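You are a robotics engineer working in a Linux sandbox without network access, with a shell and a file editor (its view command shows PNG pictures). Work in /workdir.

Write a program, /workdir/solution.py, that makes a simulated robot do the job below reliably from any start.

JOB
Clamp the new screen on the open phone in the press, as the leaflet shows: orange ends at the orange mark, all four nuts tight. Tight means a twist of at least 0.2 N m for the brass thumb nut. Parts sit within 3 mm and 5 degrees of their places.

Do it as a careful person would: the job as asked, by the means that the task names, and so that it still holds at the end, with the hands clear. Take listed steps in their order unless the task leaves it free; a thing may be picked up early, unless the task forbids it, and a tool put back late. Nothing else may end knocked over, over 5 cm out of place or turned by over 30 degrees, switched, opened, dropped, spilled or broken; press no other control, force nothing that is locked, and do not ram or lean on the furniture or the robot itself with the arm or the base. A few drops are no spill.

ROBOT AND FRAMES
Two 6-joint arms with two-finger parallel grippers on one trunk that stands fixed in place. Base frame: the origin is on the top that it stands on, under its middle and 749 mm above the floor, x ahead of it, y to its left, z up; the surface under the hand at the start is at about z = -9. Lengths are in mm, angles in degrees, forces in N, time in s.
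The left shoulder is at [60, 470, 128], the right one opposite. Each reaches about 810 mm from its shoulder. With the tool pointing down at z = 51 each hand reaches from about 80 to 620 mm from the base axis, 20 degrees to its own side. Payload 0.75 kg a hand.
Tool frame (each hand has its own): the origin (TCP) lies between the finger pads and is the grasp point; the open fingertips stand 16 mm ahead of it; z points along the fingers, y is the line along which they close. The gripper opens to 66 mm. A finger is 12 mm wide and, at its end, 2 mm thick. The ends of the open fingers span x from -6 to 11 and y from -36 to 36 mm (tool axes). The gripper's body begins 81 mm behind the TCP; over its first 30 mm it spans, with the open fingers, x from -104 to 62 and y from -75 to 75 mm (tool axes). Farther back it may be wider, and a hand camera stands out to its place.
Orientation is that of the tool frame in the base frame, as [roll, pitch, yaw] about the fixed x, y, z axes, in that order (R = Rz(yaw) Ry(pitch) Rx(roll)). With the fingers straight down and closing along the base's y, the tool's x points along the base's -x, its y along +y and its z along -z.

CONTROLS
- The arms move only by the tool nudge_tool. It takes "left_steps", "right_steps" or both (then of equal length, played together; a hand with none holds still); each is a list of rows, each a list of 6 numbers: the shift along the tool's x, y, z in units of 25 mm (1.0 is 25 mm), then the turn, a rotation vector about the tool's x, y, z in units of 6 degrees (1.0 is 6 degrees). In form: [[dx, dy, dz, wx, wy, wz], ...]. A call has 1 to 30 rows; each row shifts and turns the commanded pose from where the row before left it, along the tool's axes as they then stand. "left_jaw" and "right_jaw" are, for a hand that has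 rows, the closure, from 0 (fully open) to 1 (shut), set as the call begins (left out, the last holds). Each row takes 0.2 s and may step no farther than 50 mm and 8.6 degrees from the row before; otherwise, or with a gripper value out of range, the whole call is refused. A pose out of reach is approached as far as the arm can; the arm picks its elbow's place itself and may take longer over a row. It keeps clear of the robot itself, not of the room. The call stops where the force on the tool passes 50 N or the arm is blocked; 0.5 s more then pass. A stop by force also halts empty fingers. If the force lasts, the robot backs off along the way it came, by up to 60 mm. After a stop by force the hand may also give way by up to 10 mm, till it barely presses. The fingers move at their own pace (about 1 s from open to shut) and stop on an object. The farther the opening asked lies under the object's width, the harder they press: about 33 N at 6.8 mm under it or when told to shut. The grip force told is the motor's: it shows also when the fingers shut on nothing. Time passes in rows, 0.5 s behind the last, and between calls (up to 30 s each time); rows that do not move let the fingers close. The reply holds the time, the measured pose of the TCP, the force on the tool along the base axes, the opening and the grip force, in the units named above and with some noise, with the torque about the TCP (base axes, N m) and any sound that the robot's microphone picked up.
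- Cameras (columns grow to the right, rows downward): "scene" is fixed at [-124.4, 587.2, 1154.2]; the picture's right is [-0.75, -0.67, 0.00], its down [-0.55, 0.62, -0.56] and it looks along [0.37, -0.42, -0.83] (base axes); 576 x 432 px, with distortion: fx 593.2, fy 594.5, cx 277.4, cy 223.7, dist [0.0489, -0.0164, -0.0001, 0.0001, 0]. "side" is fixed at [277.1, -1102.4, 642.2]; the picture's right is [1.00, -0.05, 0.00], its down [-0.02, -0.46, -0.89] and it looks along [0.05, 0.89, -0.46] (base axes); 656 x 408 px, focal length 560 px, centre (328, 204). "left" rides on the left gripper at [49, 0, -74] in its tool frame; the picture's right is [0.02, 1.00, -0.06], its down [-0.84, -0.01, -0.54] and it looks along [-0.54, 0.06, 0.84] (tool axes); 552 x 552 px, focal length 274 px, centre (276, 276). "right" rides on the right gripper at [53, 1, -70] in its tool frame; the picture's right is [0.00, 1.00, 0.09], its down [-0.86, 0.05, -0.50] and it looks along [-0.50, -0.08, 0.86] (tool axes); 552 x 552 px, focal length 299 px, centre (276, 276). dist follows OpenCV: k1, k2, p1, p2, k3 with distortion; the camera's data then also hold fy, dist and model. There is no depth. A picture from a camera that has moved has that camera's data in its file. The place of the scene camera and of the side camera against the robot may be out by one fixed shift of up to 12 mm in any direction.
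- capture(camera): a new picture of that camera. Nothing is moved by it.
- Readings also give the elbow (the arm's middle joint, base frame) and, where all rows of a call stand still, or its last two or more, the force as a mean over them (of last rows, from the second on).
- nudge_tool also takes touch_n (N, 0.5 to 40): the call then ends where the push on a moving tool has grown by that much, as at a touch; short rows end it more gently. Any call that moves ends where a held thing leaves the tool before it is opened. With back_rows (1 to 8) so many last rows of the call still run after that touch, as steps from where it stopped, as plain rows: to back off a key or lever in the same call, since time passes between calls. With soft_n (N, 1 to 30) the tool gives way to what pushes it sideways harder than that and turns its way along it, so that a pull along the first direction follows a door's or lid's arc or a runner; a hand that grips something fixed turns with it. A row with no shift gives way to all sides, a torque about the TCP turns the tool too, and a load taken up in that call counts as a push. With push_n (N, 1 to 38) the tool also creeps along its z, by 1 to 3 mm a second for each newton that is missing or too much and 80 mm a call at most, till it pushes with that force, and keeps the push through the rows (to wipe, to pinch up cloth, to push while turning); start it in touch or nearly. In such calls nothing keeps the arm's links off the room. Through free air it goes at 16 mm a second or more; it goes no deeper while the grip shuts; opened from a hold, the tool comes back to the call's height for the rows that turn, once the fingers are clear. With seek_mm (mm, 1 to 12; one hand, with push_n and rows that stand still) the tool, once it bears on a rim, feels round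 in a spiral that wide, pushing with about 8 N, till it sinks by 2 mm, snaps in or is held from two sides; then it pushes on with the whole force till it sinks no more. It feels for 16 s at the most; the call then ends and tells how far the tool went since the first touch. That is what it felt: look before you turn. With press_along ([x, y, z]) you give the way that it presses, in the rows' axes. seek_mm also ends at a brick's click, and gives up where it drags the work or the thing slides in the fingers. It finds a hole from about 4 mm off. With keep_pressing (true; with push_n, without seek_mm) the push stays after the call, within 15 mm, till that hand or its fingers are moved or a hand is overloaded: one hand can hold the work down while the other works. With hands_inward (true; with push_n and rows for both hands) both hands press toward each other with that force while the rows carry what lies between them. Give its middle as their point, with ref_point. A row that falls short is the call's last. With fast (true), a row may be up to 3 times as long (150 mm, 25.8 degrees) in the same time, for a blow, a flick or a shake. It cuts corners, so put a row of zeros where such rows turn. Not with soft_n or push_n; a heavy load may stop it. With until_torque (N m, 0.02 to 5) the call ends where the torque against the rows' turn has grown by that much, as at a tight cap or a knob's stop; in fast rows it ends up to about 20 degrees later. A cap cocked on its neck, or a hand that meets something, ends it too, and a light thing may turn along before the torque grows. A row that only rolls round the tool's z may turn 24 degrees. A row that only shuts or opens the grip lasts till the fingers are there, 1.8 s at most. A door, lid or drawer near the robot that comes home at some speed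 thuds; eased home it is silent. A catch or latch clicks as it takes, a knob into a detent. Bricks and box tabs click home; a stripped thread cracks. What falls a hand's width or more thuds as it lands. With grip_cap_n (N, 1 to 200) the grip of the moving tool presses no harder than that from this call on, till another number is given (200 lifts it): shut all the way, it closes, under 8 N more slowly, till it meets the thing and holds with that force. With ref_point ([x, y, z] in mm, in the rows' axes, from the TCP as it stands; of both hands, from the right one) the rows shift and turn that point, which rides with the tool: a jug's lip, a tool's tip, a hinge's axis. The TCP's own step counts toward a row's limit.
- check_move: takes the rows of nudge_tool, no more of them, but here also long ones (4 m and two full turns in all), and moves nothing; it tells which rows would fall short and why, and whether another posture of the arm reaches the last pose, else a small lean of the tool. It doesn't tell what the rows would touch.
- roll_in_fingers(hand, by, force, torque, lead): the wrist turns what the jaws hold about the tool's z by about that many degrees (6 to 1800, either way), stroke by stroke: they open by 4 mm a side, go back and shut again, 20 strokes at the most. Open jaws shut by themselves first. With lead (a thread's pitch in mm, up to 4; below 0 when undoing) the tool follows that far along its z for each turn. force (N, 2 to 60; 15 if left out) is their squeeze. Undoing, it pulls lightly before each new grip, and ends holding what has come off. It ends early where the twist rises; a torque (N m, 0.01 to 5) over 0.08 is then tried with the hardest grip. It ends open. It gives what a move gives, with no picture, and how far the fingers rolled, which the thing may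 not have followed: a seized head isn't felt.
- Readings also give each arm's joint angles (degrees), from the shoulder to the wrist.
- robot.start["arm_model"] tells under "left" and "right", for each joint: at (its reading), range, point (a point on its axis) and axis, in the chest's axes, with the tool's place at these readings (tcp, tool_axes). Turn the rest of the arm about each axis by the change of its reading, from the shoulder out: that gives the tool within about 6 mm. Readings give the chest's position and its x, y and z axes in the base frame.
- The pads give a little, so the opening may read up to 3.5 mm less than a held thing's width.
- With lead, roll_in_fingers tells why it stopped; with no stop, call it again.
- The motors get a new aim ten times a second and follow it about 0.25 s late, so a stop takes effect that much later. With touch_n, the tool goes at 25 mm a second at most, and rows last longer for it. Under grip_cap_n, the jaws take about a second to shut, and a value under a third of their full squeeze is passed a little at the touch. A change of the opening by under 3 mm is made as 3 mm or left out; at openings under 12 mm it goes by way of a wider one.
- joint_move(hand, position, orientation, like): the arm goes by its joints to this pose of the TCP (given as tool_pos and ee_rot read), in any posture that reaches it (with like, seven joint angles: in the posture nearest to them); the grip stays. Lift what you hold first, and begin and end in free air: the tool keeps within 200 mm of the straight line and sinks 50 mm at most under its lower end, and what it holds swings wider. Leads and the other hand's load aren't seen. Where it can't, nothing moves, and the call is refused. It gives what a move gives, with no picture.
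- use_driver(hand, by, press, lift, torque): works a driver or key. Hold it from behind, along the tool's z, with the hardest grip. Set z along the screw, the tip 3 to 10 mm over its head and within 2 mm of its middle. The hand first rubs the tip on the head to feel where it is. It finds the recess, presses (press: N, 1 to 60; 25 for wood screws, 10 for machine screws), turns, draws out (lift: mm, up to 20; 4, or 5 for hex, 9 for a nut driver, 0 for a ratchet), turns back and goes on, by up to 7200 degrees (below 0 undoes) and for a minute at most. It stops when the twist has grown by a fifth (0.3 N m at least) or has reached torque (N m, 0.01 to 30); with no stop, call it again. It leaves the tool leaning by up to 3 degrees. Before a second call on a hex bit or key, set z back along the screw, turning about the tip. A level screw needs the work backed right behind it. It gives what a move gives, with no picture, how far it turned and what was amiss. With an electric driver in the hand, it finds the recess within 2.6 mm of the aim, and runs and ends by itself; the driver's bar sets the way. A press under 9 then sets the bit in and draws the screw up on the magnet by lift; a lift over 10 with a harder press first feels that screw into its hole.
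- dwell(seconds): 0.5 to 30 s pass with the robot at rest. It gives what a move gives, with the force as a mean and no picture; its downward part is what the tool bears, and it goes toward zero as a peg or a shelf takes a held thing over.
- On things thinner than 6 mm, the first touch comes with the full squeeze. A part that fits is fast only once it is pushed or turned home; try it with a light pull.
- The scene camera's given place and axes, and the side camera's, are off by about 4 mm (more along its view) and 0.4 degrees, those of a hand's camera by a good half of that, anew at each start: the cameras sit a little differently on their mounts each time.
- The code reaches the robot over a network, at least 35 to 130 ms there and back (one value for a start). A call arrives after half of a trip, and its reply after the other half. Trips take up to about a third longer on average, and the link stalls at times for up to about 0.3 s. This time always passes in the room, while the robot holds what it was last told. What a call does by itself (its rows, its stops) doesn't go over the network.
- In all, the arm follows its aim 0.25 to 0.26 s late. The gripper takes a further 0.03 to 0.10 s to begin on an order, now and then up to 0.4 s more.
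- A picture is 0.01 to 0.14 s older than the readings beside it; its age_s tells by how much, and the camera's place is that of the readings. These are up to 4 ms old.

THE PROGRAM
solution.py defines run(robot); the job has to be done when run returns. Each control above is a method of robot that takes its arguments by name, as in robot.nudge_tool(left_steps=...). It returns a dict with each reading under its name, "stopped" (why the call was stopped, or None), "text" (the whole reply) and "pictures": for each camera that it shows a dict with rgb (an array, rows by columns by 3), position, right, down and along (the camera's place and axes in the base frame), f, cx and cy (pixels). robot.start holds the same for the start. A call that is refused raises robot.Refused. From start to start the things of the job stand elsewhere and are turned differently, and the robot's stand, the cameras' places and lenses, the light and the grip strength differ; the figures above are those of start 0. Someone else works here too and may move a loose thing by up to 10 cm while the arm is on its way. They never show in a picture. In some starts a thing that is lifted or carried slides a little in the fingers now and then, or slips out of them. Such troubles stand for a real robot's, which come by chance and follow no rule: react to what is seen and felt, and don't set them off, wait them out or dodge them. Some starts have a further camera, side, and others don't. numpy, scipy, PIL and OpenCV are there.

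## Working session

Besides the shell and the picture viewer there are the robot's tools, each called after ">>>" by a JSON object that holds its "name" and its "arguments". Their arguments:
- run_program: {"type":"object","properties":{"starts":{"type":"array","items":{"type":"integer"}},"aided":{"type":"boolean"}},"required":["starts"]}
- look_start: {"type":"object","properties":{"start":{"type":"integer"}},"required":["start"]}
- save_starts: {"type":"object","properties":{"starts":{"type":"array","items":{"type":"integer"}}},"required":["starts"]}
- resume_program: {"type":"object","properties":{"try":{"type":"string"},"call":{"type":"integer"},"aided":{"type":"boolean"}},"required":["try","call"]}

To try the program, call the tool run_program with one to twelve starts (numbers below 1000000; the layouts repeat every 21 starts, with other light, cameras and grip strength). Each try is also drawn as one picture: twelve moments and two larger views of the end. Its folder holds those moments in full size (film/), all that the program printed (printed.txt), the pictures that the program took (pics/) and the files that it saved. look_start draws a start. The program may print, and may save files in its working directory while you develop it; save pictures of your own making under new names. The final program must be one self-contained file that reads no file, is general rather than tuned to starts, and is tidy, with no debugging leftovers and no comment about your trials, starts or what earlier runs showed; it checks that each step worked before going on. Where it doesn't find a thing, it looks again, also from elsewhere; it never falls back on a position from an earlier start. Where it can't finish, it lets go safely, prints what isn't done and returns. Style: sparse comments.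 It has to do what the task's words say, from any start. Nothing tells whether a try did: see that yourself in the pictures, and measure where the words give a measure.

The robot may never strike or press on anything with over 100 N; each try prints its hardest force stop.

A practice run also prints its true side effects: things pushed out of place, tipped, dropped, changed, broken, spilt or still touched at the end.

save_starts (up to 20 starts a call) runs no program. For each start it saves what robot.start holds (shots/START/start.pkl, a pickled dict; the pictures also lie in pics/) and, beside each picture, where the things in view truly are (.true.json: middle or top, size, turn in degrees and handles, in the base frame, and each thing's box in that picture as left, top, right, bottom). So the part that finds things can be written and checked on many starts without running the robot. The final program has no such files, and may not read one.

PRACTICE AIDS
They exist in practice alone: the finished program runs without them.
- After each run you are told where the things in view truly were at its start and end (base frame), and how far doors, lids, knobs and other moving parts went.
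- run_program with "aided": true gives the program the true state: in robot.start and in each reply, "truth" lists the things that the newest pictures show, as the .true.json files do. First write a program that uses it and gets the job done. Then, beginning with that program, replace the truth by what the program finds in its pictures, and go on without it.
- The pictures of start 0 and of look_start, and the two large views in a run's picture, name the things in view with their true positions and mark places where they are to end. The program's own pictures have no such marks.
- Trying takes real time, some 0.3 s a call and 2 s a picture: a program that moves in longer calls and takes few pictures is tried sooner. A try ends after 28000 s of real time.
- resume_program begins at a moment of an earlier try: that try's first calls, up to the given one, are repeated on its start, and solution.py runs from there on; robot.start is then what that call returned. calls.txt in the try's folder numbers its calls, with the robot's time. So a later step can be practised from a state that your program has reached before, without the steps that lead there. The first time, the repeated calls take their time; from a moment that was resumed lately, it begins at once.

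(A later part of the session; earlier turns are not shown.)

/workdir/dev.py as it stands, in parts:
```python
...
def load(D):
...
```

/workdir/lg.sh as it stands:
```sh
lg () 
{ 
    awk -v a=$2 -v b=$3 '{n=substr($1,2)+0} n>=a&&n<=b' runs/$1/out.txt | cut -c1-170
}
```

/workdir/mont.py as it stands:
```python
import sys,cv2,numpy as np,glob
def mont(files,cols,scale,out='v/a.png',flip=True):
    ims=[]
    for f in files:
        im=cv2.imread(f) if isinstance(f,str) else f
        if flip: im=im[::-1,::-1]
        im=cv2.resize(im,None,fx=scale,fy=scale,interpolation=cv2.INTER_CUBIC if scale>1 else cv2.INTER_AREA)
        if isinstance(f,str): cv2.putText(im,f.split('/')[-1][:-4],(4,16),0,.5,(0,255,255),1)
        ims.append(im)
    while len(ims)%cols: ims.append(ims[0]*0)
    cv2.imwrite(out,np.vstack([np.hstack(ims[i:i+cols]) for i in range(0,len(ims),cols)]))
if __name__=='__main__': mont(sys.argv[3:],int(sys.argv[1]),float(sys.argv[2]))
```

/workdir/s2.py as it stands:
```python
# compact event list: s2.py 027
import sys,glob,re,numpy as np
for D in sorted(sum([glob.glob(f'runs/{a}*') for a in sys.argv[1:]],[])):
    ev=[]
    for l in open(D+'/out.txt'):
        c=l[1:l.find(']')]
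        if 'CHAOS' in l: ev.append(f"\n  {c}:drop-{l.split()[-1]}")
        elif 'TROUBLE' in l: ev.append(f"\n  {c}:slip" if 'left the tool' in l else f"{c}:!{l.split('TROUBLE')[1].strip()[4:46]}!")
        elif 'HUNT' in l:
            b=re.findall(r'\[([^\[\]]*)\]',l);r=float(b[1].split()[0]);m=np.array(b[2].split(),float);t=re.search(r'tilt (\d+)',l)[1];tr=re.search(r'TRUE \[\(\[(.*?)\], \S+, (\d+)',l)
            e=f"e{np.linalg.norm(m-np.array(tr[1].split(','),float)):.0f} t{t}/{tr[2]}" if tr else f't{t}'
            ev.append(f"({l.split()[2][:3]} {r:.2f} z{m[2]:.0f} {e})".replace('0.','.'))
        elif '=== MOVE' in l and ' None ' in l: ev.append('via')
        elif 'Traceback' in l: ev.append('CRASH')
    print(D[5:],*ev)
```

>>> {"name": "run_program", "arguments": {"starts": [42,44,46,48,50,52,54,56,58,60], "aided": true}}

```text
start 42: the program ran to its end; ended at 971 s after 651 calls; force stops 0; side effects: none; picture: runs/041_start42/film.png
truly, at the start (base frame, mm): press base middle [345.0, -33.0, 23.0], turned -67.0 degrees; blue end nest middle [196.0, 8.0, 5.0], turned 150.0 degrees; blue end nest middle [338.0, 141.0, 5.0], turned -86.0 degrees; red bed block middle [477.0, 190.0, -5.0], turned -119.0 degrees; open phone body middle [267.0, -284.0, 5.0], turned -102.0 degrees; new screen middle [364.0, -268.0, 3.0], turned 102.0 degrees; green rubber pad middle [494.0, -65.0, -5.0], turned -88.0 degrees; pressure plate middle [447.0, -253.0, 5.0], turned -63.0 degrees; black cross bar middle [190.0, -86.0, -5.0], turned -125.0 degrees; black cross bar middle [441.0, 337.0, -5.0], turned 180.0 degrees; brass thumb nut middle [209.0, 168.0, -2.0], turned 140.0 degrees; brass thumb nut middle [116.0, 207.0, -2.0], turned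 150.0 degrees; brass thumb nut middle [251.0, 194.0, -2.0], turned -6.0 degrees; brass thumb nut middle [406.0, 194.0, -2.0], turned -175.0 degrees; ribbed rest middle [360.0, -269.0, -4.0], turned -79.0 degrees; leaflet middle [643.0, -13.0, 132.0], turned -85.0 degrees
truly, at the end (base frame, mm): press base middle [345.0, -33.0, 23.0], turned -67.0 degrees; blue end nest middle [369.0, -87.0, 19.0], turned -67.0 degrees; blue end nest middle [322.0, 22.0, 19.0], turned 113.0 degrees; red bed block middle [345.0, -32.0, 9.0], turned 113.0 degrees; open phone body middle [346.0, -32.0, 16.0], turned -67.0 degrees; new screen middle [346.0, -32.0, 21.0], turned -67.0 degrees; green rubber pad middle [345.0, -32.0, 26.0], turned -67.0 degrees; pressure plate middle [345.0, -32.0, 33.0], turned -67.0 degrees; black cross bar middle [361.0, -67.0, 42.0], turned 113.0 degrees; black cross bar middle [331.0, 2.0, 42.0], turned 113.0 degrees; brass thumb nut middle [209.0, 168.0, -2.0], turned 140.0 degrees; brass thumb nut middle [116.0, 207.0, -2.0], turned 150.0 degrees; brass thumb nut middle [251.0, 194.0, -2.0], turned -6.0 degrees; brass thumb nut middle [406.0, 194.0, -2.0], turned -175.0 degrees; silver shield can middle [275.0, -501.0, 4.0], turned -78.0 degrees; brown link board middle [333.0, -530.0, 3.0], turned -78.0 degrees

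start 44: the program ran to its end; ended at 797 s after 572 calls; force stops 0; side effects: none; picture: runs/041_start44/film.png
truly, at the start (base frame, mm): press base middle [293.0, -19.0, 30.0], turned -97.0 degrees; blue end nest middle [429.0, 95.0, 12.0], turned -42.0 degrees; blue end nest middle [135.0, 58.0, 12.0], turned -101.0 degrees; red bed block middle [167.0, -40.0, 1.0], turned 106.0 degrees; open phone body middle [395.0, -260.0, 11.0], turned -97.0 degrees; new screen middle [309.0, -224.0, 9.0], turned 70.0 degrees; green rubber pad middle [429.0, -25.0, 1.0], turned -86.0 degrees; pressure plate middle [223.0, -199.0, 11.0], turned 73.0 degrees; black cross bar middle [312.0, 171.0, 1.0], turned 77.0 degrees; black cross bar middle [225.0, 306.0, 1.0], turned 176.0 degrees; brass thumb nut middle [83.0, 165.0, 4.0], turned 9.0 degrees; brass thumb nut middle [164.0, 178.0, 4.0], turned 24.0 degrees; brass thumb nut middle [136.0, 126.0, 4.0], turned 137.0 degrees; brass thumb nut middle [334.0, 230.0, 4.0], turned 131.0 degrees; ribbed rest middle [308.0, -227.0, 2.0], turned -105.0 degrees; frame glue carton middle [576.0, 375.0, 32.0], turned -93.0 degrees
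truly, at the end (base frame, mm): press base middle [293.0, -19.0, 30.0], turned -97.0 degrees; blue end nest middle [301.0, 45.0, 27.0], turned 83.0 degrees; blue end nest middle [285.0, -82.0, 27.0], turned -97.0 degrees; red bed block middle [292.0, -19.0, 16.0], turned 83.0 degrees; open phone body middle [294.0, -18.0, 24.0], turned -97.0 degrees; new screen middle [293.0, -18.0, 29.0], turned -97.0 degrees; green rubber pad middle [293.0, -19.0, 34.0], turned 83.0 degrees; pressure plate middle [292.0, -20.0, 42.0], turned 83.0 degrees; black cross bar middle [298.0, 20.0, 51.0], turned 83.0 degrees; black cross bar middle [287.0, -60.0, 51.0], turned -97.0 degrees; brass thumb nut middle [83.0, 165.0, 4.0], turned 9.0 degrees; brass thumb nut middle [164.0, 178.0, 4.0], turned 24.0 degrees; brass thumb nut middle [136.0, 126.0, 4.0], turned 137.0 degrees; brass thumb nut middle [334.0, 230.0, 4.0], turned 131.0 degrees; brown link board middle [276.0, -447.0, 8.0], turned -97.0 degrees; green main board middle [341.0, -496.0, 9.0], turned -97.0 degrees

start 46: the program ran to its end; ended at 838 s after 564 calls; force stops 0; side effects: none; picture: runs/041_start46/film.png
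truly, at the start (base frame, mm): press base middle [244.0, 12.0, 27.0], turned -77.0 degrees; blue end nest middle [492.0, 246.0, 11.0], turned -73.0 degrees; blue end nest middle [388.0, 412.0, 11.0], turned 5.0 degrees; red bed block middle [343.0, 130.0, 1.0], turned 38.0 degrees; open phone body middle [443.0, -220.0, 11.0], turned -64.0 degrees; new screen middle [348.0, -212.0, 9.0], turned 82.0 degrees; green rubber pad middle [488.0, 6.0, 1.0], turned -97.0 degrees; pressure plate middle [256.0, -210.0, 11.0], turned -75.0 degrees; black cross bar middle [397.0, -28.0, 2.0], turned -164.0 degrees; black cross bar middle [552.0, 322.0, 2.0], turned 122.0 degrees; brass thumb nut middle [280.0, 163.0, 4.0], turned -68.0 degrees; brass thumb nut middle [209.0, 219.0, 4.0], turned 27.0 degrees; brass thumb nut middle [355.0, 303.0, 4.0], turned 160.0 degrees; brass thumb nut middle [308.0, 331.0, 4.0], turned -17.0 degrees; ribbed rest middle [350.0, -213.0, 3.0], turned -91.0 degrees; leaflet middle [630.0, -18.0, 123.0], turned -96.0 degrees
truly, at the end (base frame, mm): press base middle [244.0, 13.0, 27.0], turned -77.0 degrees; blue end nest middle [258.0, -42.0, 24.0], turned -77.0 degrees; blue end nest middle [232.0, 68.0, 24.0], turned 104.0 degrees; red bed block middle [244.0, 13.0, 14.0], turned -77.0 degrees; open phone body middle [245.0, 14.0, 21.0], turned -76.0 degrees; new screen middle [245.0, 12.0, 26.0], turned -77.0 degrees; green rubber pad middle [245.0, 12.0, 31.0], turned -77.0 degrees; pressure plate middle [245.0, 12.0, 38.0], turned -77.0 degrees; black cross bar middle [236.0, 48.0, 45.0], turned -76.0 degrees; black cross bar middle [253.0, -23.0, 45.0], turned 103.0 degrees; brass thumb nut middle [280.0, 163.0, 4.0], turned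 -68.0 degrees; brass thumb nut middle [209.0, 219.0, 4.0], turned 27.0 degrees; brass thumb nut middle [355.0, 303.0, 4.0], turned 160.0 degrees; brass thumb nut middle [308.0, 331.0, 4.0], turned -17.0 degrees; brown link board middle [287.0, -452.0, 10.0], turned -71.0 degrees; green main board middle [367.0, -469.0, 11.0], turned -71.0 degrees

start 48: the program ran to its end; ended at 758 s after 522 calls; force stops 0; side effects: none; picture: runs/041_start48/film.png
truly, at the start (base frame, mm): press base middle [290.0, -45.0, 22.0], turned -88.0 degrees; blue end nest middle [62.0, 233.0, 5.0], turned 19.0 degrees; blue end nest middle [388.0, 216.0, 5.0], turned -162.0 degrees; red bed block middle [379.0, 335.0, -6.0], turned 51.0 degrees; open phone body middle [362.0, -242.0, 5.0], turned 108.0 degrees; new screen middle [256.0, -245.0, 3.0], turned -95.0 degrees; green rubber pad middle [423.0, -44.0, -6.0], turned -94.0 degrees; pressure plate middle [156.0, -233.0, 5.0], turned 96.0 degrees; black cross bar middle [141.0, -8.0, -5.0], turned -152.0 degrees; black cross bar middle [348.0, 104.0, -5.0], turned 112.0 degrees; brass thumb nut middle [225.0, 137.0, -3.0], turned -47.0 degrees; brass thumb nut middle [206.0, 248.0, -3.0], turned 112.0 degrees; brass thumb nut middle [327.0, 163.0, -3.0], turned -175.0 degrees; brass thumb nut middle [285.0, 301.0, -3.0], turned -90.0 degrees; leaflet middle [579.0, -55.0, 133.0], turned -94.0 degrees; ribbed rest middle [252.0, -241.0, -4.0], turned -93.0 degrees
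truly, at the end (base frame, mm): press base middle [290.0, -45.0, 22.0], turned -88.0 degrees; blue end nest middle [293.0, -106.0, 19.0], turned -88.0 degrees; blue end nest middle [289.0, 15.0, 19.0], turned 92.0 degrees; red bed block middle [291.0, -45.0, 8.0], turned -88.0 degrees; open phone body middle [292.0, -45.0, 16.0], turned -88.0 degrees; new screen middle [291.0, -45.0, 21.0], turned -88.0 degrees; green rubber pad middle [291.0, -46.0, 26.0], turned 92.0 degrees; pressure plate middle [291.0, -46.0, 33.0], turned 92.0 degrees; black cross bar middle [293.0, -83.0, 41.0], turned 92.0 degrees; black cross bar middle [289.0, -8.0, 41.0], turned 92.0 degrees; brass thumb nut middle [225.0, 137.0, -3.0], turned -47.0 degrees; brass thumb nut middle [206.0, 248.0, -3.0], turned 112.0 degrees; brass thumb nut middle [327.0, 163.0, -3.0], turned -175.0 degrees; brass thumb nut middle [285.0, 301.0, -3.0], turned -90.0 degrees; white phone battery middle [315.0, -462.0, 4.0], turned -85.0 degrees; brown link board middle [256.0, -502.0, 1.0], turned -85.0 degrees

start 50: the program ran to its end; ended at 708 s after 520 calls; force stops 0; side effects: none; picture: runs/041_start50/film.png
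truly, at the start (base frame, mm): press base middle [280.0, 91.0, 25.0], turned -81.0 degrees; blue end nest middle [351.0, 365.0, 8.0], turned -29.0 degrees; blue end nest middle [439.0, 348.0, 8.0], turned -131.0 degrees; red bed block middle [406.0, 258.0, -2.0], turned -120.0 degrees; open phone body middle [237.0, -162.0, 8.0], turned -88.0 degrees; new screen middle [325.0, -176.0, 5.0], turned 82.0 degrees; green rubber pad middle [403.0, 69.0, -2.0], turned -96.0 degrees; pressure plate middle [423.0, -182.0, 7.0], turned -96.0 degrees; black cross bar middle [132.0, -11.0, -2.0], turned -41.0 degrees; black cross bar middle [36.0, 296.0, -2.0], turned -119.0 degrees; brass thumb nut middle [228.0, 319.0, 1.0], turned -72.0 degrees; brass thumb nut middle [173.0, 353.0, 1.0], turned -76.0 degrees; brass thumb nut middle [205.0, 249.0, 1.0], turned -155.0 degrees; brass thumb nut middle [236.0, 418.0, 1.0], turned 21.0 degrees; green main board middle [375.0, -453.0, 8.0], turned -95.0 degrees; phone frame middle [455.0, -415.0, 11.0], turned -95.0 degrees
truly, at the end (base frame, mm): press base middle [279.0, 92.0, 25.0], turned -81.0 degrees; blue end nest middle [270.0, 151.0, 22.0], turned 100.0 degrees; blue end nest middle [290.0, 34.0, 22.0], turned -80.0 degrees; red bed block middle [279.0, 93.0, 11.0], turned 99.0 degrees; open phone body middle [280.0, 93.0, 19.0], turned -81.0 degrees; new screen middle [280.0, 92.0, 23.0], turned -81.0 degrees; green rubber pad middle [280.0, 92.0, 28.0], turned 100.0 degrees; pressure plate middle [280.0, 92.0, 35.0], turned 99.0 degrees; black cross bar middle [274.0, 128.0, 44.0], turned 99.0 degrees; black cross bar middle [285.0, 56.0, 44.0], turned -81.0 degrees; brass thumb nut middle [228.0, 319.0,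 1.0], turned -72.0 degrees; brass thumb nut middle [173.0, 353.0, 1.0], turned -76.0 degrees; brass thumb nut middle [205.0, 249.0, 1.0], turned -155.0 degrees; brass thumb nut middle [236.0, 418.0, 1.0], turned 21.0 degrees; white sim reader middle [256.0, -437.0, 7.0], turned -95.0 degrees; brown link board middle [313.0, -402.0, 6.0], turned -95.0 degrees

start 52: the program ran to its end; ended at 802 s after 563 calls; force stops 0; side effects: none; picture: runs/041_start52/film.png
truly, at the start (base frame, mm): press base middle [369.0, -19.0, 33.0], turned -95.0 degrees; blue end nest middle [263.0, 168.0, 15.0], turned -81.0 degrees; blue end nest middle [539.0, 241.0, 15.0], turned -168.0 degrees; red bed block middle [434.0, 342.0, 3.0], turned 85.0 degrees; open phone body middle [242.0, -192.0, 13.0], turned 77.0 degrees; new screen middle [339.0, -213.0, 11.0], turned 83.0 degrees; green rubber pad middle [482.0, -45.0, 3.0], turned -95.0 degrees; pressure plate middle [436.0, -222.0, 13.0], turned -98.0 degrees; black cross bar middle [237.0, -1.0, 4.0], turned -176.0 degrees; black cross bar middle [395.0, 131.0, 4.0], turned 98.0 degrees; brass thumb nut middle [127.0, 241.0, 7.0], turned 162.0 degrees; brass thumb nut middle [265.0, 281.0, 7.0], turned -3.0 degrees; brass thumb nut middle [384.0, 261.0, 7.0], turned -125.0 degrees; brass thumb nut middle [455.0, 214.0, 7.0], turned 24.0 degrees; ribbed rest middle [337.0, -208.0, 4.0], turned -97.0 degrees; leaflet middle [644.0, -39.0, 138.0], turned -94.0 degrees
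truly, at the end (base frame, mm): press base middle [369.0, -19.0, 33.0], turned -95.0 degrees; blue end nest middle [364.0, -83.0, 30.0], turned -95.0 degrees; blue end nest middle [375.0, 45.0, 30.0], turned 85.0 degrees; red bed block middle [369.0, -18.0, 18.0], turned -95.0 degrees; open phone body middle [370.0, -19.0, 26.0], turned -95.0 degrees; new screen middle [369.0, -19.0, 31.0], turned -95.0 degrees; green rubber pad middle [369.0, -19.0, 37.0], turned -95.0 degrees; pressure plate middle [369.0, -20.0, 45.0], turned -95.0 degrees; black cross bar middle [365.0, -60.0, 53.0], turned 85.0 degrees; black cross bar middle [374.0, 22.0, 53.0], turned -95.0 degrees; brass thumb nut middle [127.0, 241.0, 7.0], turned 162.0 degrees; brass thumb nut middle [265.0, 281.0, 7.0], turned -3.0 degrees; brass thumb nut middle [384.0, 261.0, 7.0], turned -125.0 degrees; brass thumb nut middle [455.0, 214.0, 7.0], turned 24.0 degrees; brown link board middle [290.0, -440.0, 10.0], turned -79.0 degrees; green main board middle [364.0, -474.0, 11.0], turned -79.0 degrees

start 54: the program ran to its end; ended at 769 s after 528 calls; force stops 0; side effects: none; picture: runs/041_start54/film.png
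truly, at the start (base frame, mm): press base middle [178.0, -32.0, 26.0], turned -72.0 degrees; blue end nest middle [312.0, -35.0, 8.0], turned -69.0 degrees; blue end nest middle [391.0, 354.0, 8.0], turned -170.0 degrees; red bed block middle [223.0, 160.0, -4.0], turned -1.0 degrees; open phone body middle [434.0, -217.0, 8.0], turned 104.0 degrees; new screen middle [353.0, -229.0, 5.0], turned -77.0 degrees; green rubber pad middle [415.0, 6.0, -4.0], turned -99.0 degrees; pressure plate middle [272.0, -255.0, 7.0], turned 92.0 degrees; black cross bar middle [99.0, 319.0, -3.0], turned -23.0 degrees; black cross bar middle [109.0, 132.0, -3.0], turned -88.0 degrees; brass thumb nut middle [343.0, 133.0, 0.0], turned 58.0 degrees; brass thumb nut middle [244.0, 359.0, 0.0], turned -172.0 degrees; brass thumb nut middle [295.0, 213.0, 0.0], turned 64.0 degrees; brass thumb nut middle [288.0, 272.0, 0.0], turned -111.0 degrees; ribbed rest middle [350.0, -229.0, -2.0], turned -69.0 degrees; leaflet middle [579.0, 12.0, 123.0], turned -89.0 degrees
truly, at the end (base frame, mm): press base middle [178.0, -32.0, 26.0], turned -72.0 degrees; blue end nest middle [197.0, -91.0, 23.0], turned -72.0 degrees; blue end nest middle [159.0, 29.0, 23.0], turned 108.0 degrees; red bed block middle [177.0, -31.0, 11.0], turned -72.0 degrees; open phone body middle [178.0, -30.0, 19.0], turned -72.0 degrees; new screen middle [177.0, -31.0, 24.0], turned -72.0 degrees; green rubber pad middle [178.0, -31.0, 30.0], turned 108.0 degrees; pressure plate middle [178.0, -32.0, 37.0], turned -72.0 degrees; black cross bar middle [190.0, -69.0, 46.0], turned 108.0 degrees; black cross bar middle [165.0, 7.0, 46.0], turned -72.0 degrees; brass thumb nut middle [343.0, 133.0, 0.0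], turned 58.0 degrees; brass thumb nut middle [244.0, 359.0, 0.0], turned -172.0 degrees; brass thumb nut middle [295.0, 213.0, 0.0], turned 64.0 degrees; brass thumb nut middle [288.0, 272.0, 0.0], turned -111.0 degrees; brown link board middle [310.0, -445.0, 5.0], turned -66.0 degrees; white sim reader middle [274.0, -503.0, 6.0], turned -66.0 degrees

start 56: the program ran to its end; ended at 1157 s after 735 calls; force stops 0; side effects: none; picture: runs/041_start56/film.png
truly, at the start (base frame, mm): press base middle [334.0, 92.0, 26.0], turned -94.0 degrees; blue end nest middle [441.0, 352.0, 7.0], turned -172.0 degrees; blue end nest middle [252.0, 208.0, 7.0], turned 138.0 degrees; red bed block middle [396.0, 254.0, -4.0], turned -143.0 degrees; open phone body middle [469.0, -176.0, 7.0], turned -82.0 degrees; new screen middle [370.0, -187.0, 4.0], turned -94.0 degrees; green rubber pad middle [463.0, 73.0, -4.0], turned -83.0 degrees; pressure plate middle [275.0, -181.0, 6.0], turned -85.0 degrees; black cross bar middle [128.0, 117.0, -4.0], turned -143.0 degrees; black cross bar middle [178.0, -4.0, -4.0], turned -94.0 degrees; brass thumb nut middle [101.0, 248.0, -1.0], turned -173.0 degrees; brass thumb nut middle [101.0, 348.0, -1.0], turned -163.0 degrees; brass thumb nut middle [357.0, 300.0, -1.0], turned 132.0 degrees; brass thumb nut middle [265.0, 379.0, -1.0], turned -107.0 degrees; ribbed rest middle [369.0, -190.0, -3.0], turned -98.0 degrees; leaflet middle [613.0, 59.0, 121.0], turned -87.0 degrees
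truly, at the end (base frame, mm): press base middle [334.0, 92.0, 26.0], turned -94.0 degrees; blue end nest middle [331.0, 28.0, 22.0], turned -94.0 degrees; blue end nest middle [339.0, 157.0, 22.0], turned 86.0 degrees; red bed block middle [335.0, 93.0, 11.0], turned 86.0 degrees; open phone body middle [336.0, 92.0, 19.0], turned -94.0 degrees; new screen middle [335.0, 93.0, 24.0], turned -94.0 degrees; green rubber pad middle [335.0, 94.0, 30.0], turned 86.0 degrees; pressure plate middle [335.0, 93.0, 38.0], turned 86.0 degrees; black cross bar middle [333.0, 52.0, 46.0], turned 86.0 degrees; black cross bar middle [337.0, 133.0, 46.0], turned 86.0 degrees; brass thumb nut middle [101.0, 248.0, -1.0], turned -173.0 degrees; brass thumb nut middle [101.0, 348.0, -1.0], turned -163.0 degrees; brass thumb nut middle [357.0, 300.0, -1.0], turned 132.0 degrees; brass thumb nut middle [265.0, 379.0, -1.0], turned -107.0 degrees; white sim reader middle [265.0, -468.0, 4.0], turned -93.0 degrees; brown link board middle [322.0, -429.0, 3.0], turned -93.0 degrees

start 58: the program ran to its end; ended at 1148 s after 742 calls; force stops 0; side effects: none; picture: runs/041_start58/film.png
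truly, at the start (base frame, mm): press base middle [369.0, -12.0, 30.0], turned -86.0 degrees; blue end nest middle [226.0, 43.0, 12.0], turned 56.0 degrees; blue end nest middle [172.0, 233.0, 12.0], turned -131.0 degrees; red bed block middle [24.0, 207.0, 1.0], turned -98.0 degrees; open phone body middle [490.0, -263.0, 10.0], turned -83.0 degrees; new screen middle [403.0, -286.0, 8.0], turned 85.0 degrees; green rubber pad middle [483.0, -26.0, 1.0], turned -87.0 degrees; pressure plate middle [315.0, -299.0, 10.0], turned -84.0 degrees; black cross bar middle [406.0, 153.0, 1.0], turned 54.0 degrees; black cross bar middle [338.0, 432.0, 1.0], turned 147.0 degrees; brass thumb nut middle [260.0, 263.0, 4.0], turned -89.0 degrees; brass thumb nut middle [385.0, 235.0, 4.0], turned -80.0 degrees; brass thumb nut middle [225.0, 127.0, 4.0], turned 117.0 degrees; brass thumb nut middle [451.0, 239.0, 4.0], turned -43.0 degrees; white phone battery middle [410.0, -436.0, 10.0], turned -86.0 degrees; brown link board middle [344.0, -478.0, 7.0], turned -86.0 degrees
truly, at the end (base frame, mm): press base middle [369.0, -12.0, 30.0], turned -86.0 degrees; blue end nest middle [374.0, -74.0, 26.0], turned -85.0 degrees; blue end nest middle [365.0, 51.0, 26.0], turned 94.0 degrees; red bed block middle [369.0, -11.0, 15.0], turned -86.0 degrees; open phone body middle [369.0, -12.0, 23.0], turned -86.0 degrees; new screen middle [370.0, -11.0, 28.0], turned -86.0 degrees; green rubber pad middle [370.0, -11.0, 34.0], turned -86.0 degrees; pressure plate middle [370.0, -12.0, 41.0], turned 94.0 degrees; black cross bar middle [367.0, 28.0, 50.0], turned 94.0 degrees; black cross bar middle [372.0, -52.0, 50.0], turned 94.0 degrees; brass thumb nut middle [260.0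, 263.0, 4.0], turned -89.0 degrees; brass thumb nut middle [385.0, 235.0, 4.0], turned -80.0 degrees; brass thumb nut middle [225.0, 127.0, 4.0], turned 117.0 degrees; brass thumb nut middle [451.0, 239.0, 4.0], turned -43.0 degrees; silver shield can middle [287.0, -440.0, 9.0], turned -86.0 degrees; brown link board middle [344.0, -478.0, 7.0], turned -86.0 degrees

start 60: the program ran to its end; ended at 816 s after 621 calls; force stops 0; side effects: none; picture: runs/041_start60/film.png
truly, at the start (base frame, mm): press base middle [377.0, -42.0, 32.0], turned -84.0 degrees; blue end nest middle [437.0, 163.0, 14.0], turned 124.0 degrees; blue end nest middle [443.0, 291.0, 14.0], turned 168.0 degrees; red bed block middle [203.0, 81.0, 3.0], turned -139.0 degrees; open phone body middle [476.0, -248.0, 14.0], turned -83.0 degrees; new screen middle [364.0, -255.0, 11.0], turned 97.0 degrees; green rubber pad middle [488.0, -1.0, 3.0], turned -84.0 degrees; pressure plate middle [283.0, -269.0, 13.0], turned 93.0 degrees; black cross bar middle [201.0, 361.0, 4.0], turned 96.0 degrees; black cross bar middle [174.0, -91.0, 4.0], turned -94.0 degrees; brass thumb nut middle [304.0, 99.0, 7.0], turned -44.0 degrees; brass thumb nut middle [117.0, 176.0, 7.0], turned 9.0 degrees; brass thumb nut middle [297.0, 173.0, 7.0], turned 156.0 degrees; brass thumb nut middle [391.0, 356.0, 7.0], turned -55.0 degrees; ribbed rest middle [368.0, -257.0, 5.0], turned -83.0 degrees; leaflet middle [644.0, -4.0, 135.0], turned -87.0 degrees
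truly, at the end (base frame, mm): press base middle [377.0, -42.0, 32.0], turned -84.0 degrees; blue end nest middle [385.0, -104.0, 29.0], turned -85.0 degrees; blue end nest middle [371.0, 20.0, 29.0], turned 96.0 degrees; red bed block middle [378.0, -43.0, 18.0], turned 96.0 degrees; open phone body middle [378.0, -42.0, 26.0], turned -83.0 degrees; new screen middle [378.0, -42.0, 31.0], turned -84.0 degrees; green rubber pad middle [379.0, -41.0, 36.0], turned -84.0 degrees; pressure plate middle [377.0, -44.0, 44.0], turned -84.0 degrees; black cross bar middle [373.0, -2.0, 52.0], turned -84.0 degrees; black cross bar middle [381.0, -82.0, 52.0], turned 96.0 degrees; brass thumb nut middle [304.0, 99.0, 7.0], turned -44.0 degrees; brass thumb nut middle [117.0, 176.0, 7.0], turned 9.0 degrees; brass thumb nut middle [297.0, 173.0, 7.0], turned 156.0 degrees; brass thumb nut middle [391.0, 356.0, 7.0], turned -55.0 degrees; silver shield can middle [316.0, -440.0, 12.0], turned -92.0 degrees; white sim reader middle [314.0, -518.0, 12.0], turned -92.0 degrees
```

```bash
cd /workdir; python3 s2.py 041 | cut -c1-330 | head -70
```

```text
041_start42 
  172:drop-nest (nes .79 z5 e7 t90/90) (nes .75 z4 e6 t90/90) via via via 300:!nest is not where it was! (nes .69 z6 e6 t1/0) 
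  450:drop-pad (pad .75 z34 e5 t5/6) 
  521:drop-plate (pla .84 z38 e5 t3/3)
041_start44 
  100:drop-bed (bed .85 z1 e8 t1/0) 
  164:slip (nes .75 z14 e6 t1/0) 
  202:drop-nest (nes .79 z14 e5 t179/180) (nes .70 z14 e5 t180/180) via via
041_start46 
  207:drop-phone (pho .76 z17 e5 t1/3) 
  280:drop-screen (scr .79 z13 e4 t2/0) 
  390:drop-plate (pla .81 z41 e2 t2/2) (bar .72 z2 e4 t177/0) 
  473:drop-bar (bar .75 z5 e3 t2/0)
041_start48 
  101:drop-bed (bed .84 z5 e2 t1/0) (nes .59 z7 e3 t0/0) via 
  210:slip (nes .63 z7 e2 t0/0) via 
  246:drop-nest (nes .70 z6 e1 t1/0)
041_start50 
  102:drop-bed (bed .88 z-4 e4 t2/0) 
  361:drop-plate (pla .79 z41 e5 t5/5) 
  468:drop-bar (bar .80 z44 e5 t180/0)
041_start52 
  135:drop-nest (nes .63 z11 e4 t89/90) (nes .65 z12 e4 t90/90) via via via 
  479:drop-bar (bar .70 z52 e5 t1/1)
041_start54 94:!bed has been moved! 
  150:drop-nest (nes .67 z9 e3 t0/0) 
  370:slip (pla .78 z8 e4 t1/0) 
  440:drop-bar (bar .75 z46 e3 t2/0)
041_start56 
  199:drop-phone (pho .75 z33 e3 t15/16) 
  354:drop-plate (pla .84 z-3 e2 t0/0) 
  463:drop-bar (bar .42 z4 e4 t90/90) (bar .53 z4 e4 t89/90) via 491:!bar is not where it was! (bar .91 z1 e148 t1/90) (bar .54 z49 e84 t1/90) (bar .37 z30 e86 t26/90) (bar .48 z27 e88 t23/90) 549:!fingers do not get round the bar! 567:!thing is in the left arm's way! 602:!thing is in the left arm's way! 611:!bar is not where it
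041_start58 
  103:drop-bed (bed .81 z19 e1 t3/0) 
  214:drop-nest (nes .81 z9 e3 t95/95) (nes .74 z8 e2 t95/95) via via 
  390:drop-screen (scr .87 z-2 e3 t1/0) (scr .78 z-2 e3 t1/0) via 
  622:drop-bar (bar .70 z54 e3 t90/90) (bar .62 z54 e3 t91/90) (bar .77 z54 e4 t90/90) via via 691:!bar is not where it was! (bar .80 z-1 e4 t178/0)
041_start60 via 
  365:drop-plate (pla .79 z13 e2 t17/18) 396:!fingers do not get round the plate! 422:!fingers do not get round the plate! 444:!fingers do not get round the plate! 466:!fingers do not get round the plate! 
  535:drop-bar (bar .82 z3 e3 t179/0)
```

```bash
cd /workdir && . ./lg.sh; lg 041_start56 430 740 | grep -E "HUNT|===|TROUBLE|CONFIRM|stock" | sed -E 's/ +/ /g' | cut -c1-165 | head -40; grep "stock bar" runs/041_start56/out.txt | head -5; lg 041_start60 365 500 | grep -E "HUNT|===|at grasp" | sed -E 's/ +/ /g' | cut -c1-150
```

```text
[442] CONFIRM bar 0.66 [-0.09 -0.02 0.37 -0.08 -0.01 0.03] TRUE [-0. 0.9 1.8] yaw -180 tilt 0 base [334.0, 92.0] -94.0
[442] === MOVE bar [173.91 -4.54 -6.21] 0 0 left (90, 0, 0, 0, (90, 0)) 3.8 649.0
[463] TROUBLE CHAOS drop bar
[477] HUNT bar [ 0.42 0.8 0.65 494. ] [239. 66. 4.] yaw 172 tilt 90 from [270. 72. 91.] TRUE [([241.0, 67.0, 1.0], 172.0, 90)]
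[487] HUNT bar [ 0.53 0.82 0.71 534.2 ] [239. 67. 4.] yaw 172 tilt 89 from [234. 67. 4.] TRUE [([241.0, 67.0, 1.0], 172.0, 90)]
[487] === MOVE bar [233.8 67.26 3.63] 90 None left (0, -1, 0) 61.1 726.7
[491] TROUBLE the bar is not where it was
[505] HUNT bar [ 0.91 0.99 0.99 22. ] [389. 61. 1.] yaw 86 tilt 1 from [234. 67. 4.] TRUE [([241.0, 67.0, 1.0], 172.0, 90)]
[515] HUNT bar [ 0.54 0.8 0.15 228.7 ] [308. 53. 49.] yaw 86 tilt 1 from [389. 61. -4.] TRUE [([241.0, 67.0, 1.0], 172.0, 90)]
[525] HUNT bar [ 0.37 0.43 0.4 169.3 ] [319. 47. 30.] yaw 81 tilt 26 from [308. 53. 44.] TRUE [([241.0, 67.0, 1.0], 172.0, 90)]
[532] HUNT bar [ 0.48 0.53 0.42 85.5 ] [323. 48. 27.] yaw 84 tilt 23 from [317. 47. 25.] TRUE [([241.0, 67.0, 1.0], 172.0, 90)]
[532] === MOVE bar [321.34 46.74 22.82] 23 0 left (270, 0, -36, 0, (90, 36)) 52.5 840.1
[549] TROUBLE the fingers do not get round the bar
[552] === MOVE bar [323.21 48.81 25.37] 24 0 left (90, 0, 36, 0, (90, 36)) 65.5 866.0
[567] TROUBLE something is in the left arm's way
[571] === MOVE bar [324.28 49.43 25.42] 24 0 left (270, 0, 0, 0, (90, 0)) 71.1 892.1
[602] TROUBLE something is in the left arm's way
[606] === MOVE bar [334. 48.31 28.77] 24 0 left (90, 8, -36, 0, (90, -36)) 68.4 932.2
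[611] TROUBLE the bar is not where it was
[624] HUNT bar [ 0.73 0.89 0.88 343.1 ] [238. 66. 3.] yaw -8 tilt 90 from [334. 48. 29.] TRUE [([241.0, 67.0, 1.0], 172.0, 90)]
[634] HUNT bar [ 0.5 0.82 0.69 481. ] [239. 67. 4.] yaw 173 tilt 89 from [243. 66. 3.] TRUE [([241.0, 67.0, 1.0], 172.0, 90)]
[644] HUNT bar [ 0.41 0.88 0.81 371. ] [239. 67. 3.] yaw 173 tilt 90 from [234. 67. 4.] TRUE [([241.0, 67.0, 1.0], 172.0, 90)]
[644] === MOVE bar [234.13 67.24 3.21] 90 None right (0, -1, 0) 21.3 1015.5
[678] === MOVE bar [162.44 68.18 5.12] 90 None left (0, 1, 0) 70.0 1066.0
[684] TROUBLE the bar is not where it was
[698] HUNT bar [ 0.83 0.88 0.82 413.4 ] [170. 72. -2.] yaw -9 tilt 179 from [162. 68. 5.] TRUE [([173.0, 72.0, -4.0], -45.0, 0)]
[698] === MOVE bar [170.38 72.16 -6.01] 0 0 left (90, 0, 0, 0, (90, 0)) 3.7 1102.4
[733] CONFIRM bar 0.67 [ 0.43 -0.62 0.34 0.03 0. -0.06] TRUE [-0. 0.1 1.8] yaw -180 tilt 0 base [334.0, 92.0] -94.0
[80] stock bar 0.65 174,-5,86 84
[80] stock bar 0.58 124,115,37 106
[379] HUNT plate [ 0.79 0.83 0.73 395.4 ] [ 332. -156. 13.] yaw 1 tilt 17 from [ 337. -132. 96.] TRUE [([334.0, -155.0, 13.0], 0.0, 18)]
[379] === MOVE plate [ 332.18 -155.25 10.31] 17 0 right (180, 0, 18, 0, (0, -18)) 18.0 515.6
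[396] at grasp [ 1.07 0. -4.46 -0.07 0.18 0.05] [-1.8, -4.7, 13.2]
[399] === MOVE plate [ 332.15 -155.9 10.52] 18 0 right (180, 0, 0, 0, (0, 0)) 24.4 541.3
[422] at grasp [ 1.97 -0.97 -4.5 0.27 0.52 0.1 ] [-2.2, -5.2, 11.6]
[425] === MOVE plate [ 332.28 -155.5 10.09] 18 0 right (0, 0, -18, 0, (0, -18)) 31.0 563.5
[444] at grasp [-2.01 0.43 -3.98 -0.3 -0.42 0.25] [-0.7, -2.7, 15.1]
[447] === MOVE plate [ 332.38 -155.76 10.52] 18 0 right (180, -8, 0, 0, (0, 0)) 39.6 589.9
[466] at grasp [ 2.23 -1.49 -4.11 0.29 0.41 -0.09] [-2.0, -4.2, 12.8]
[469] === MOVE plate [ 332.49 -155.76 9.86] 18 0 right (0, 0, -36, 0, (0, -36)) 40.4 616.4
[484] at grasp [ 0.02 0.45 -0.27 0.12 -0.3 0.06] [-1.2, -1.5, 3.1]
```

```bash
cd /workdir && cat dev.py | cut -c1-200; cat n5.py | cut -c1-260; python3 - <<'E'
import glob,pickle,numpy as np,collections
R=collections.defaultdict(list)
for f in sorted(glob.glob('runs/0[34]*/hunts.pkl')+glob.glob('runs/029*/hunts.pkl')):
    for h in pickle.load(open(f,'rb')): R[h['kind']].append(1)
print({k:len(v) for k,v in R.items()})
E
grep -h HUNT runs/03[0-4]*/out.txt runs/041*/out.txt runs/029*/out.txt | tr -d '[]' | awk '$4>0.35{print $3,int($7)}' | sort -k1,1 -k2,2n | awk '{c[$1]++; if(c[$1]<=6) s[$1]=s[$1]" "$2} END{for(k in s) print k,s[k]}'
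```

```text
import glob,pickle,sys,time,os
for f in sorted(glob.glob('/workdir/src/*.py')): exec(compile(open(f).read(),f,'exec'))
from mont import mont
np.set_printoptions(precision=2, suppress=True, linewidth=170)
def overlay(v,items,k=2,crop=None):
    im=cv2.resize(v.rgb[...,::-1],None,fx=k,fy=k,interpolation=cv2.INTER_CUBIC)
    for shape,T,s,*o in items:
        _,uv,n,w=v.edges(shape,T,s,*o)
        for p in uv: cv2.circle(im,tuple(np.round(((p+.5)*k-.5)*16).astype(int)),14,(0,255,0) if shape is items[0][0] else (255,0,255),-1,cv2.LINE_AA,4)
    if crop is not None:
        c=np.clip(np.array(crop[0]).astype(int)-crop[1],0,552-2*crop[1])*k;im=im[c[1]:c[1]+2*crop[1]*k,c[0]:c[0]+2*crop[1]*k]
    return im
def rect(v,T,s,z,L,W,k):
    g=np.stack(np.meshgrid((np.arange(L*k)+.5)/k-L/2,W/2-(np.arange(W*k)+.5)/k),-1)
    p=np.concatenate([g,np.full(g.shape[:2]+(1,),z)],-1)*s
    im=sample(v.rgb[...,::-1].copy(),v.project(apply(T,p)))
    return im
def ticks(im,L,W,k):
    im=im.copy()
    for x in range(-100,101,10):
        u=int((x+L/2)*k);cv2.line(im,(u,0),(u,8),(0,255,255));cv2.putText(im,str(x),(u-10,20),0,.35,(0,255,255))
        w=int((W/2-x)*k);cv2.line(im,(0,w),(8,w),(0,255,255));cv2.putText(im,str(x),(10,w+4),0,.35,(0,255,255))
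        for y in range(-100,101,10): cv2.circle(im,(u,int((W/2-y)*k)),1,(0,255,255),-1)
    return im
def tpose(t): return pose([*t['centre'][:2],t['foot_top_z'][0]],yaw=t['yaw'])
class Rb: pass
def load(D):
    st,calls=pickle.load(open(D+'/calls.pkl','rb'));r=Rb();r.start=st
    files=[f for f in sorted(glob.glob(D+'/pics/*.png'),key=lambda f:int(os.path.basename(f).split('_')[0])) if not os.path.basename(f).startswith('000')]
    k=0
    for n,kw,o in calls:
        if n=='capture' and not isinstance(o,str):
            if k<len(files): o['file']=files[k]
            k+=1
    return r,calls
def picture(o):
    c=list(o['pictures'])[0];return dict(o['pictures'][c],rgb=cv2.imread(o['file'])[...,::-1])
def last(k=1): return sorted(glob.glob('/workdir/runs/*'),key=lambda f:int(os.path.basename(f).split('_')[0]))[-k]
def replay(D):
    """arms, list of (view, truth)"""
    r,calls=load(D);arms=[Arm(r,'left'),Arm(r,'right')];views=[]
    for n,kw,o in calls:
        if isinstance(o,str): continue
        if n=='capture':
            if kw['camera'] not in('left','right') or 'file' not in o: continue
            A=arms[kw['camera']=='right'];v=A.look({'pictures':{A.side:picture(o)}});v.truth=o.get('truth');v.file=o['file'];v.width=A.width;views.append(v)
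        elif 'left_tool_pos' in o:
            for A in arms: A.read(o)
    return r,arms,views
LAY,SC=pickle.load(open('/workdir/layouts.pkl','rb'))
DS=['runs/006_start3']+[f'runs/010_start{k}' for k in (1,4,5,7,8,10,13,15,16,18)]
def mkview(a):
    C=a['cam'];v=View(dict(rgb=cv2.imread(a['file'])[...,::-1],f=a['f'][0],cx=276,cy=276,position=C[:3,3],right=C[:3,0],down=C[:3,1],along=C[:3,2]));v.free=np.unpackbits(a['free']).reshape(552,552).as
from nh import *
H=pickle.load(open('nh.pkl','rb'));K={k.name:k for k in SEATS}
for k in eval(sys.argv[1]):
    h=H[k];vs=[hview(a) for a in h['views']];t=h['t'];s=h['scale'];t0=time.time()
    oth=[(PRESS.shape,h['base'])]+[(K[n].shape,T) for n,T,_ in h['parts'] if norm((T-h['guess'])[:2,3])<130]
    f=hunt(vs,NUT,h['guess'],s,h['table'],oth,[NUT.middle(T,s) for n,T,_ in h['parts'] if n=='nut'])
    single=[examine(v,NUT,resting(NUT,f.T),s,7,6,oth).rating for v in vs]
    print(k,f"{f.rating:.2f} s{f.score:.2f} t{tilt_of(f.T):.0f}/{t['tilt']} e{norm(t['centre']-NUT.middle(f.T,s)):.0f} ax{np.degrees(np.arctan2(*f.T[1::-1,2])):.0f}",np.array(single),round(time.time()-t0),flush=True)
{'bar': 55, 'nut': 416, 'phone': 19, 'screen': 30, 'nest': 24, 'plate': 13, 'pad': 22, 'bed': 12}
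screen  474 562 576 579 594 623
bed  203 301 305 307 313 316
pad  163 248 307 359 387 403
nut  9 20 22 30 39 42
plate  394 395 399 408 411 411
phone  741 760 765 766 773 776
nest  192 264 271 280 282 294
bar  22 85 169 228 343 347
```

```bash
cd /workdir && cat nh.py | cut -c1-330; grep HUNT runs/03[0-4]*/out.txt runs/029*/out.txt | tr -d '[]' | awk '$3=="nut" && $4>0.35 && $7<110' | sed -E 's/ +/ /g; s/runs.//; s/.out.txt//; s/HUNT nut//; s/from.*TRUE//' | sort -k5,5n | cut -c1-130 | awk 'NR%2' | head -20
```

```text
from dev import *
def hview(a):
    C=a['cam'];v=View(dict(rgb=cv2.imdecode(a['png'],1),f=a['f'][0],cx=276,cy=276,position=C[:3,3],right=C[:3,0],down=C[:3,1],along=C[:3,2]));v.free=np.unpackbits(a['free']).reshape(552,552).astype(np.float32);return v
def nut_hunts():
    out=[]
    for f in sorted(glob.glob('runs/*/hunts.pkl')):
        for i,h in enumerate(pickle.load(open(f,'rb'))):
            if h['kind']=='nut' and h['views']:
                c=[t for t in h['all'] if t['name']=='brass thumb nut']
                last={}
                for t in c: last[tuple(np.round(np.array(t['centre'])/8))]=t
                c=[t for t in last.values() if all(norm(t['centre']-NUT.middle(T,h['scale']))>12 for k,T,_ in h['parts'] if k=='nut')]
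                h['t']=min(c,key=lambda t:norm((t['centre']-h['guess'][:3,3])[:2]),default=None);h['id']=f"{f.split('/')[1]}:{i}"
                out.append(h)
    return out
if __name__=='__main__':
    H=nut_hunts();pickle.dump(H,open('nh.pkl','wb'))
    for k,h in enumerate(H):
        t=h['t'];print(k,h['id'],h['call'],round(h['rating'],2),NUT.middle(h['T'],h['scale']).round(),round(tilt_of(h['T'])),t and (t['centre'],t.get('tilt'),t['yaw']),t and round(norm((t['centre']-h['guess'][:3,3])[:2])))
030_start157:1057  0.47 0.61 0.61 9.9 348. 20. 14. yaw -0 tilt 0  (373.0, 251.0, 14.0, 77.0, 90)
030_start152:1257  0.7 0.78 0.37 22. 662. 324. 2. yaw 91 tilt 90  (376.0, 399.0, 5.0, -47.0, 90)
029_start127:623  0.4 0.44 0.34 39.1 341. 40. 48. yaw 88 tilt 43  (459.0, 136.0, 7.0, -6.0, 90)
031_start179:970  0.41 0.46 0.37 42.2 584. 94. 6. yaw 0 tilt 2  (324.0, 688.0, 7.0, -134.0, 26)
029_start136:1245  0.46 0.53 0.37 47.7 737. 255. 18. yaw 90 tilt 150  (326.0, 104.0, 14.0, -7.0, 90)
029_start136:933  0.47 0.54 0.4 47.7 725. 262. 24. yaw 92 tilt 151  (326.0, 104.0, 14.0, -7.0, 90)
029_start136:1163  0.53 0.59 0.47 48.5 746. 259. 15. yaw 96 tilt 149  (326.0, 104.0, 14.0, -7.0, 90)
029_start136:1293  0.53 0.58 0.48 48.5 719. 251. 27. yaw 92 tilt 154  (326.0, 104.0, 14.0, -7.0, 90)
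029_start136:1341  0.5 0.54 0.46 48.5 735. 290. 21. yaw 85 tilt 152  (326.0, 104.0, 14.0, -7.0, 90)
029_start136:827  0.49 0.55 0.41 48.5 725. 276. 27. yaw 102 tilt 149  (326.0, 104.0, 14.0, -7.0, 90)
029_start136:1019  0.6 0.65 0.53 49.2 731. 258. 21. yaw -92 tilt 154  (326.0, 104.0, 14.0, -7.0, 90)
029_start136:1139  0.48 0.51 0.46 49.2 731. 248. 19. yaw 125 tilt 150  (326.0, 104.0, 14.0, -7.0, 90)
029_start136:899  0.5 0.56 0.42 49.2 741. 293. 20. yaw 89 tilt 149  (326.0, 104.0, 14.0, -7.0, 90)
029_start136:1029  0.54 0.58 0.5 49.5 731. 257. 21. yaw -91 tilt 154  (326.0, 104.0, 14.0, -7.0, 90)
029_start136:1067  0.47 0.53 0.39 49.5 757. 292. 10. yaw -89 tilt 152  (326.0, 104.0, 14.0, -7.0, 90)
029_start136:1091  0.55 0.61 0.47 49.5 738. 260. 19. yaw -89 tilt 147  (326.0, 104.0, 14.0, -7.0, 90)
029_start136:1235  0.49 0.54 0.43 49.5 713. 244. 32. yaw 87 tilt 149  (326.0, 104.0, 14.0, -7.0, 90)
029_start136:1331  0.51 0.56 0.45 49.5 720. 253. 27. yaw 89 tilt 154  (326.0, 104.0, 14.0, -7.0, 90)
029_start136:789  0.46 0.53 0.38 49.5 741. 254. 15. yaw 86 tilt 151  (326.0, 104.0, 14.0, -7.0, 90)
029_start136:909  0.47 0.52 0.4 49.5 755. 280. 12. yaw 91 tilt 149  (326.0, 104.0, 14.0, -7.0, 90)
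```

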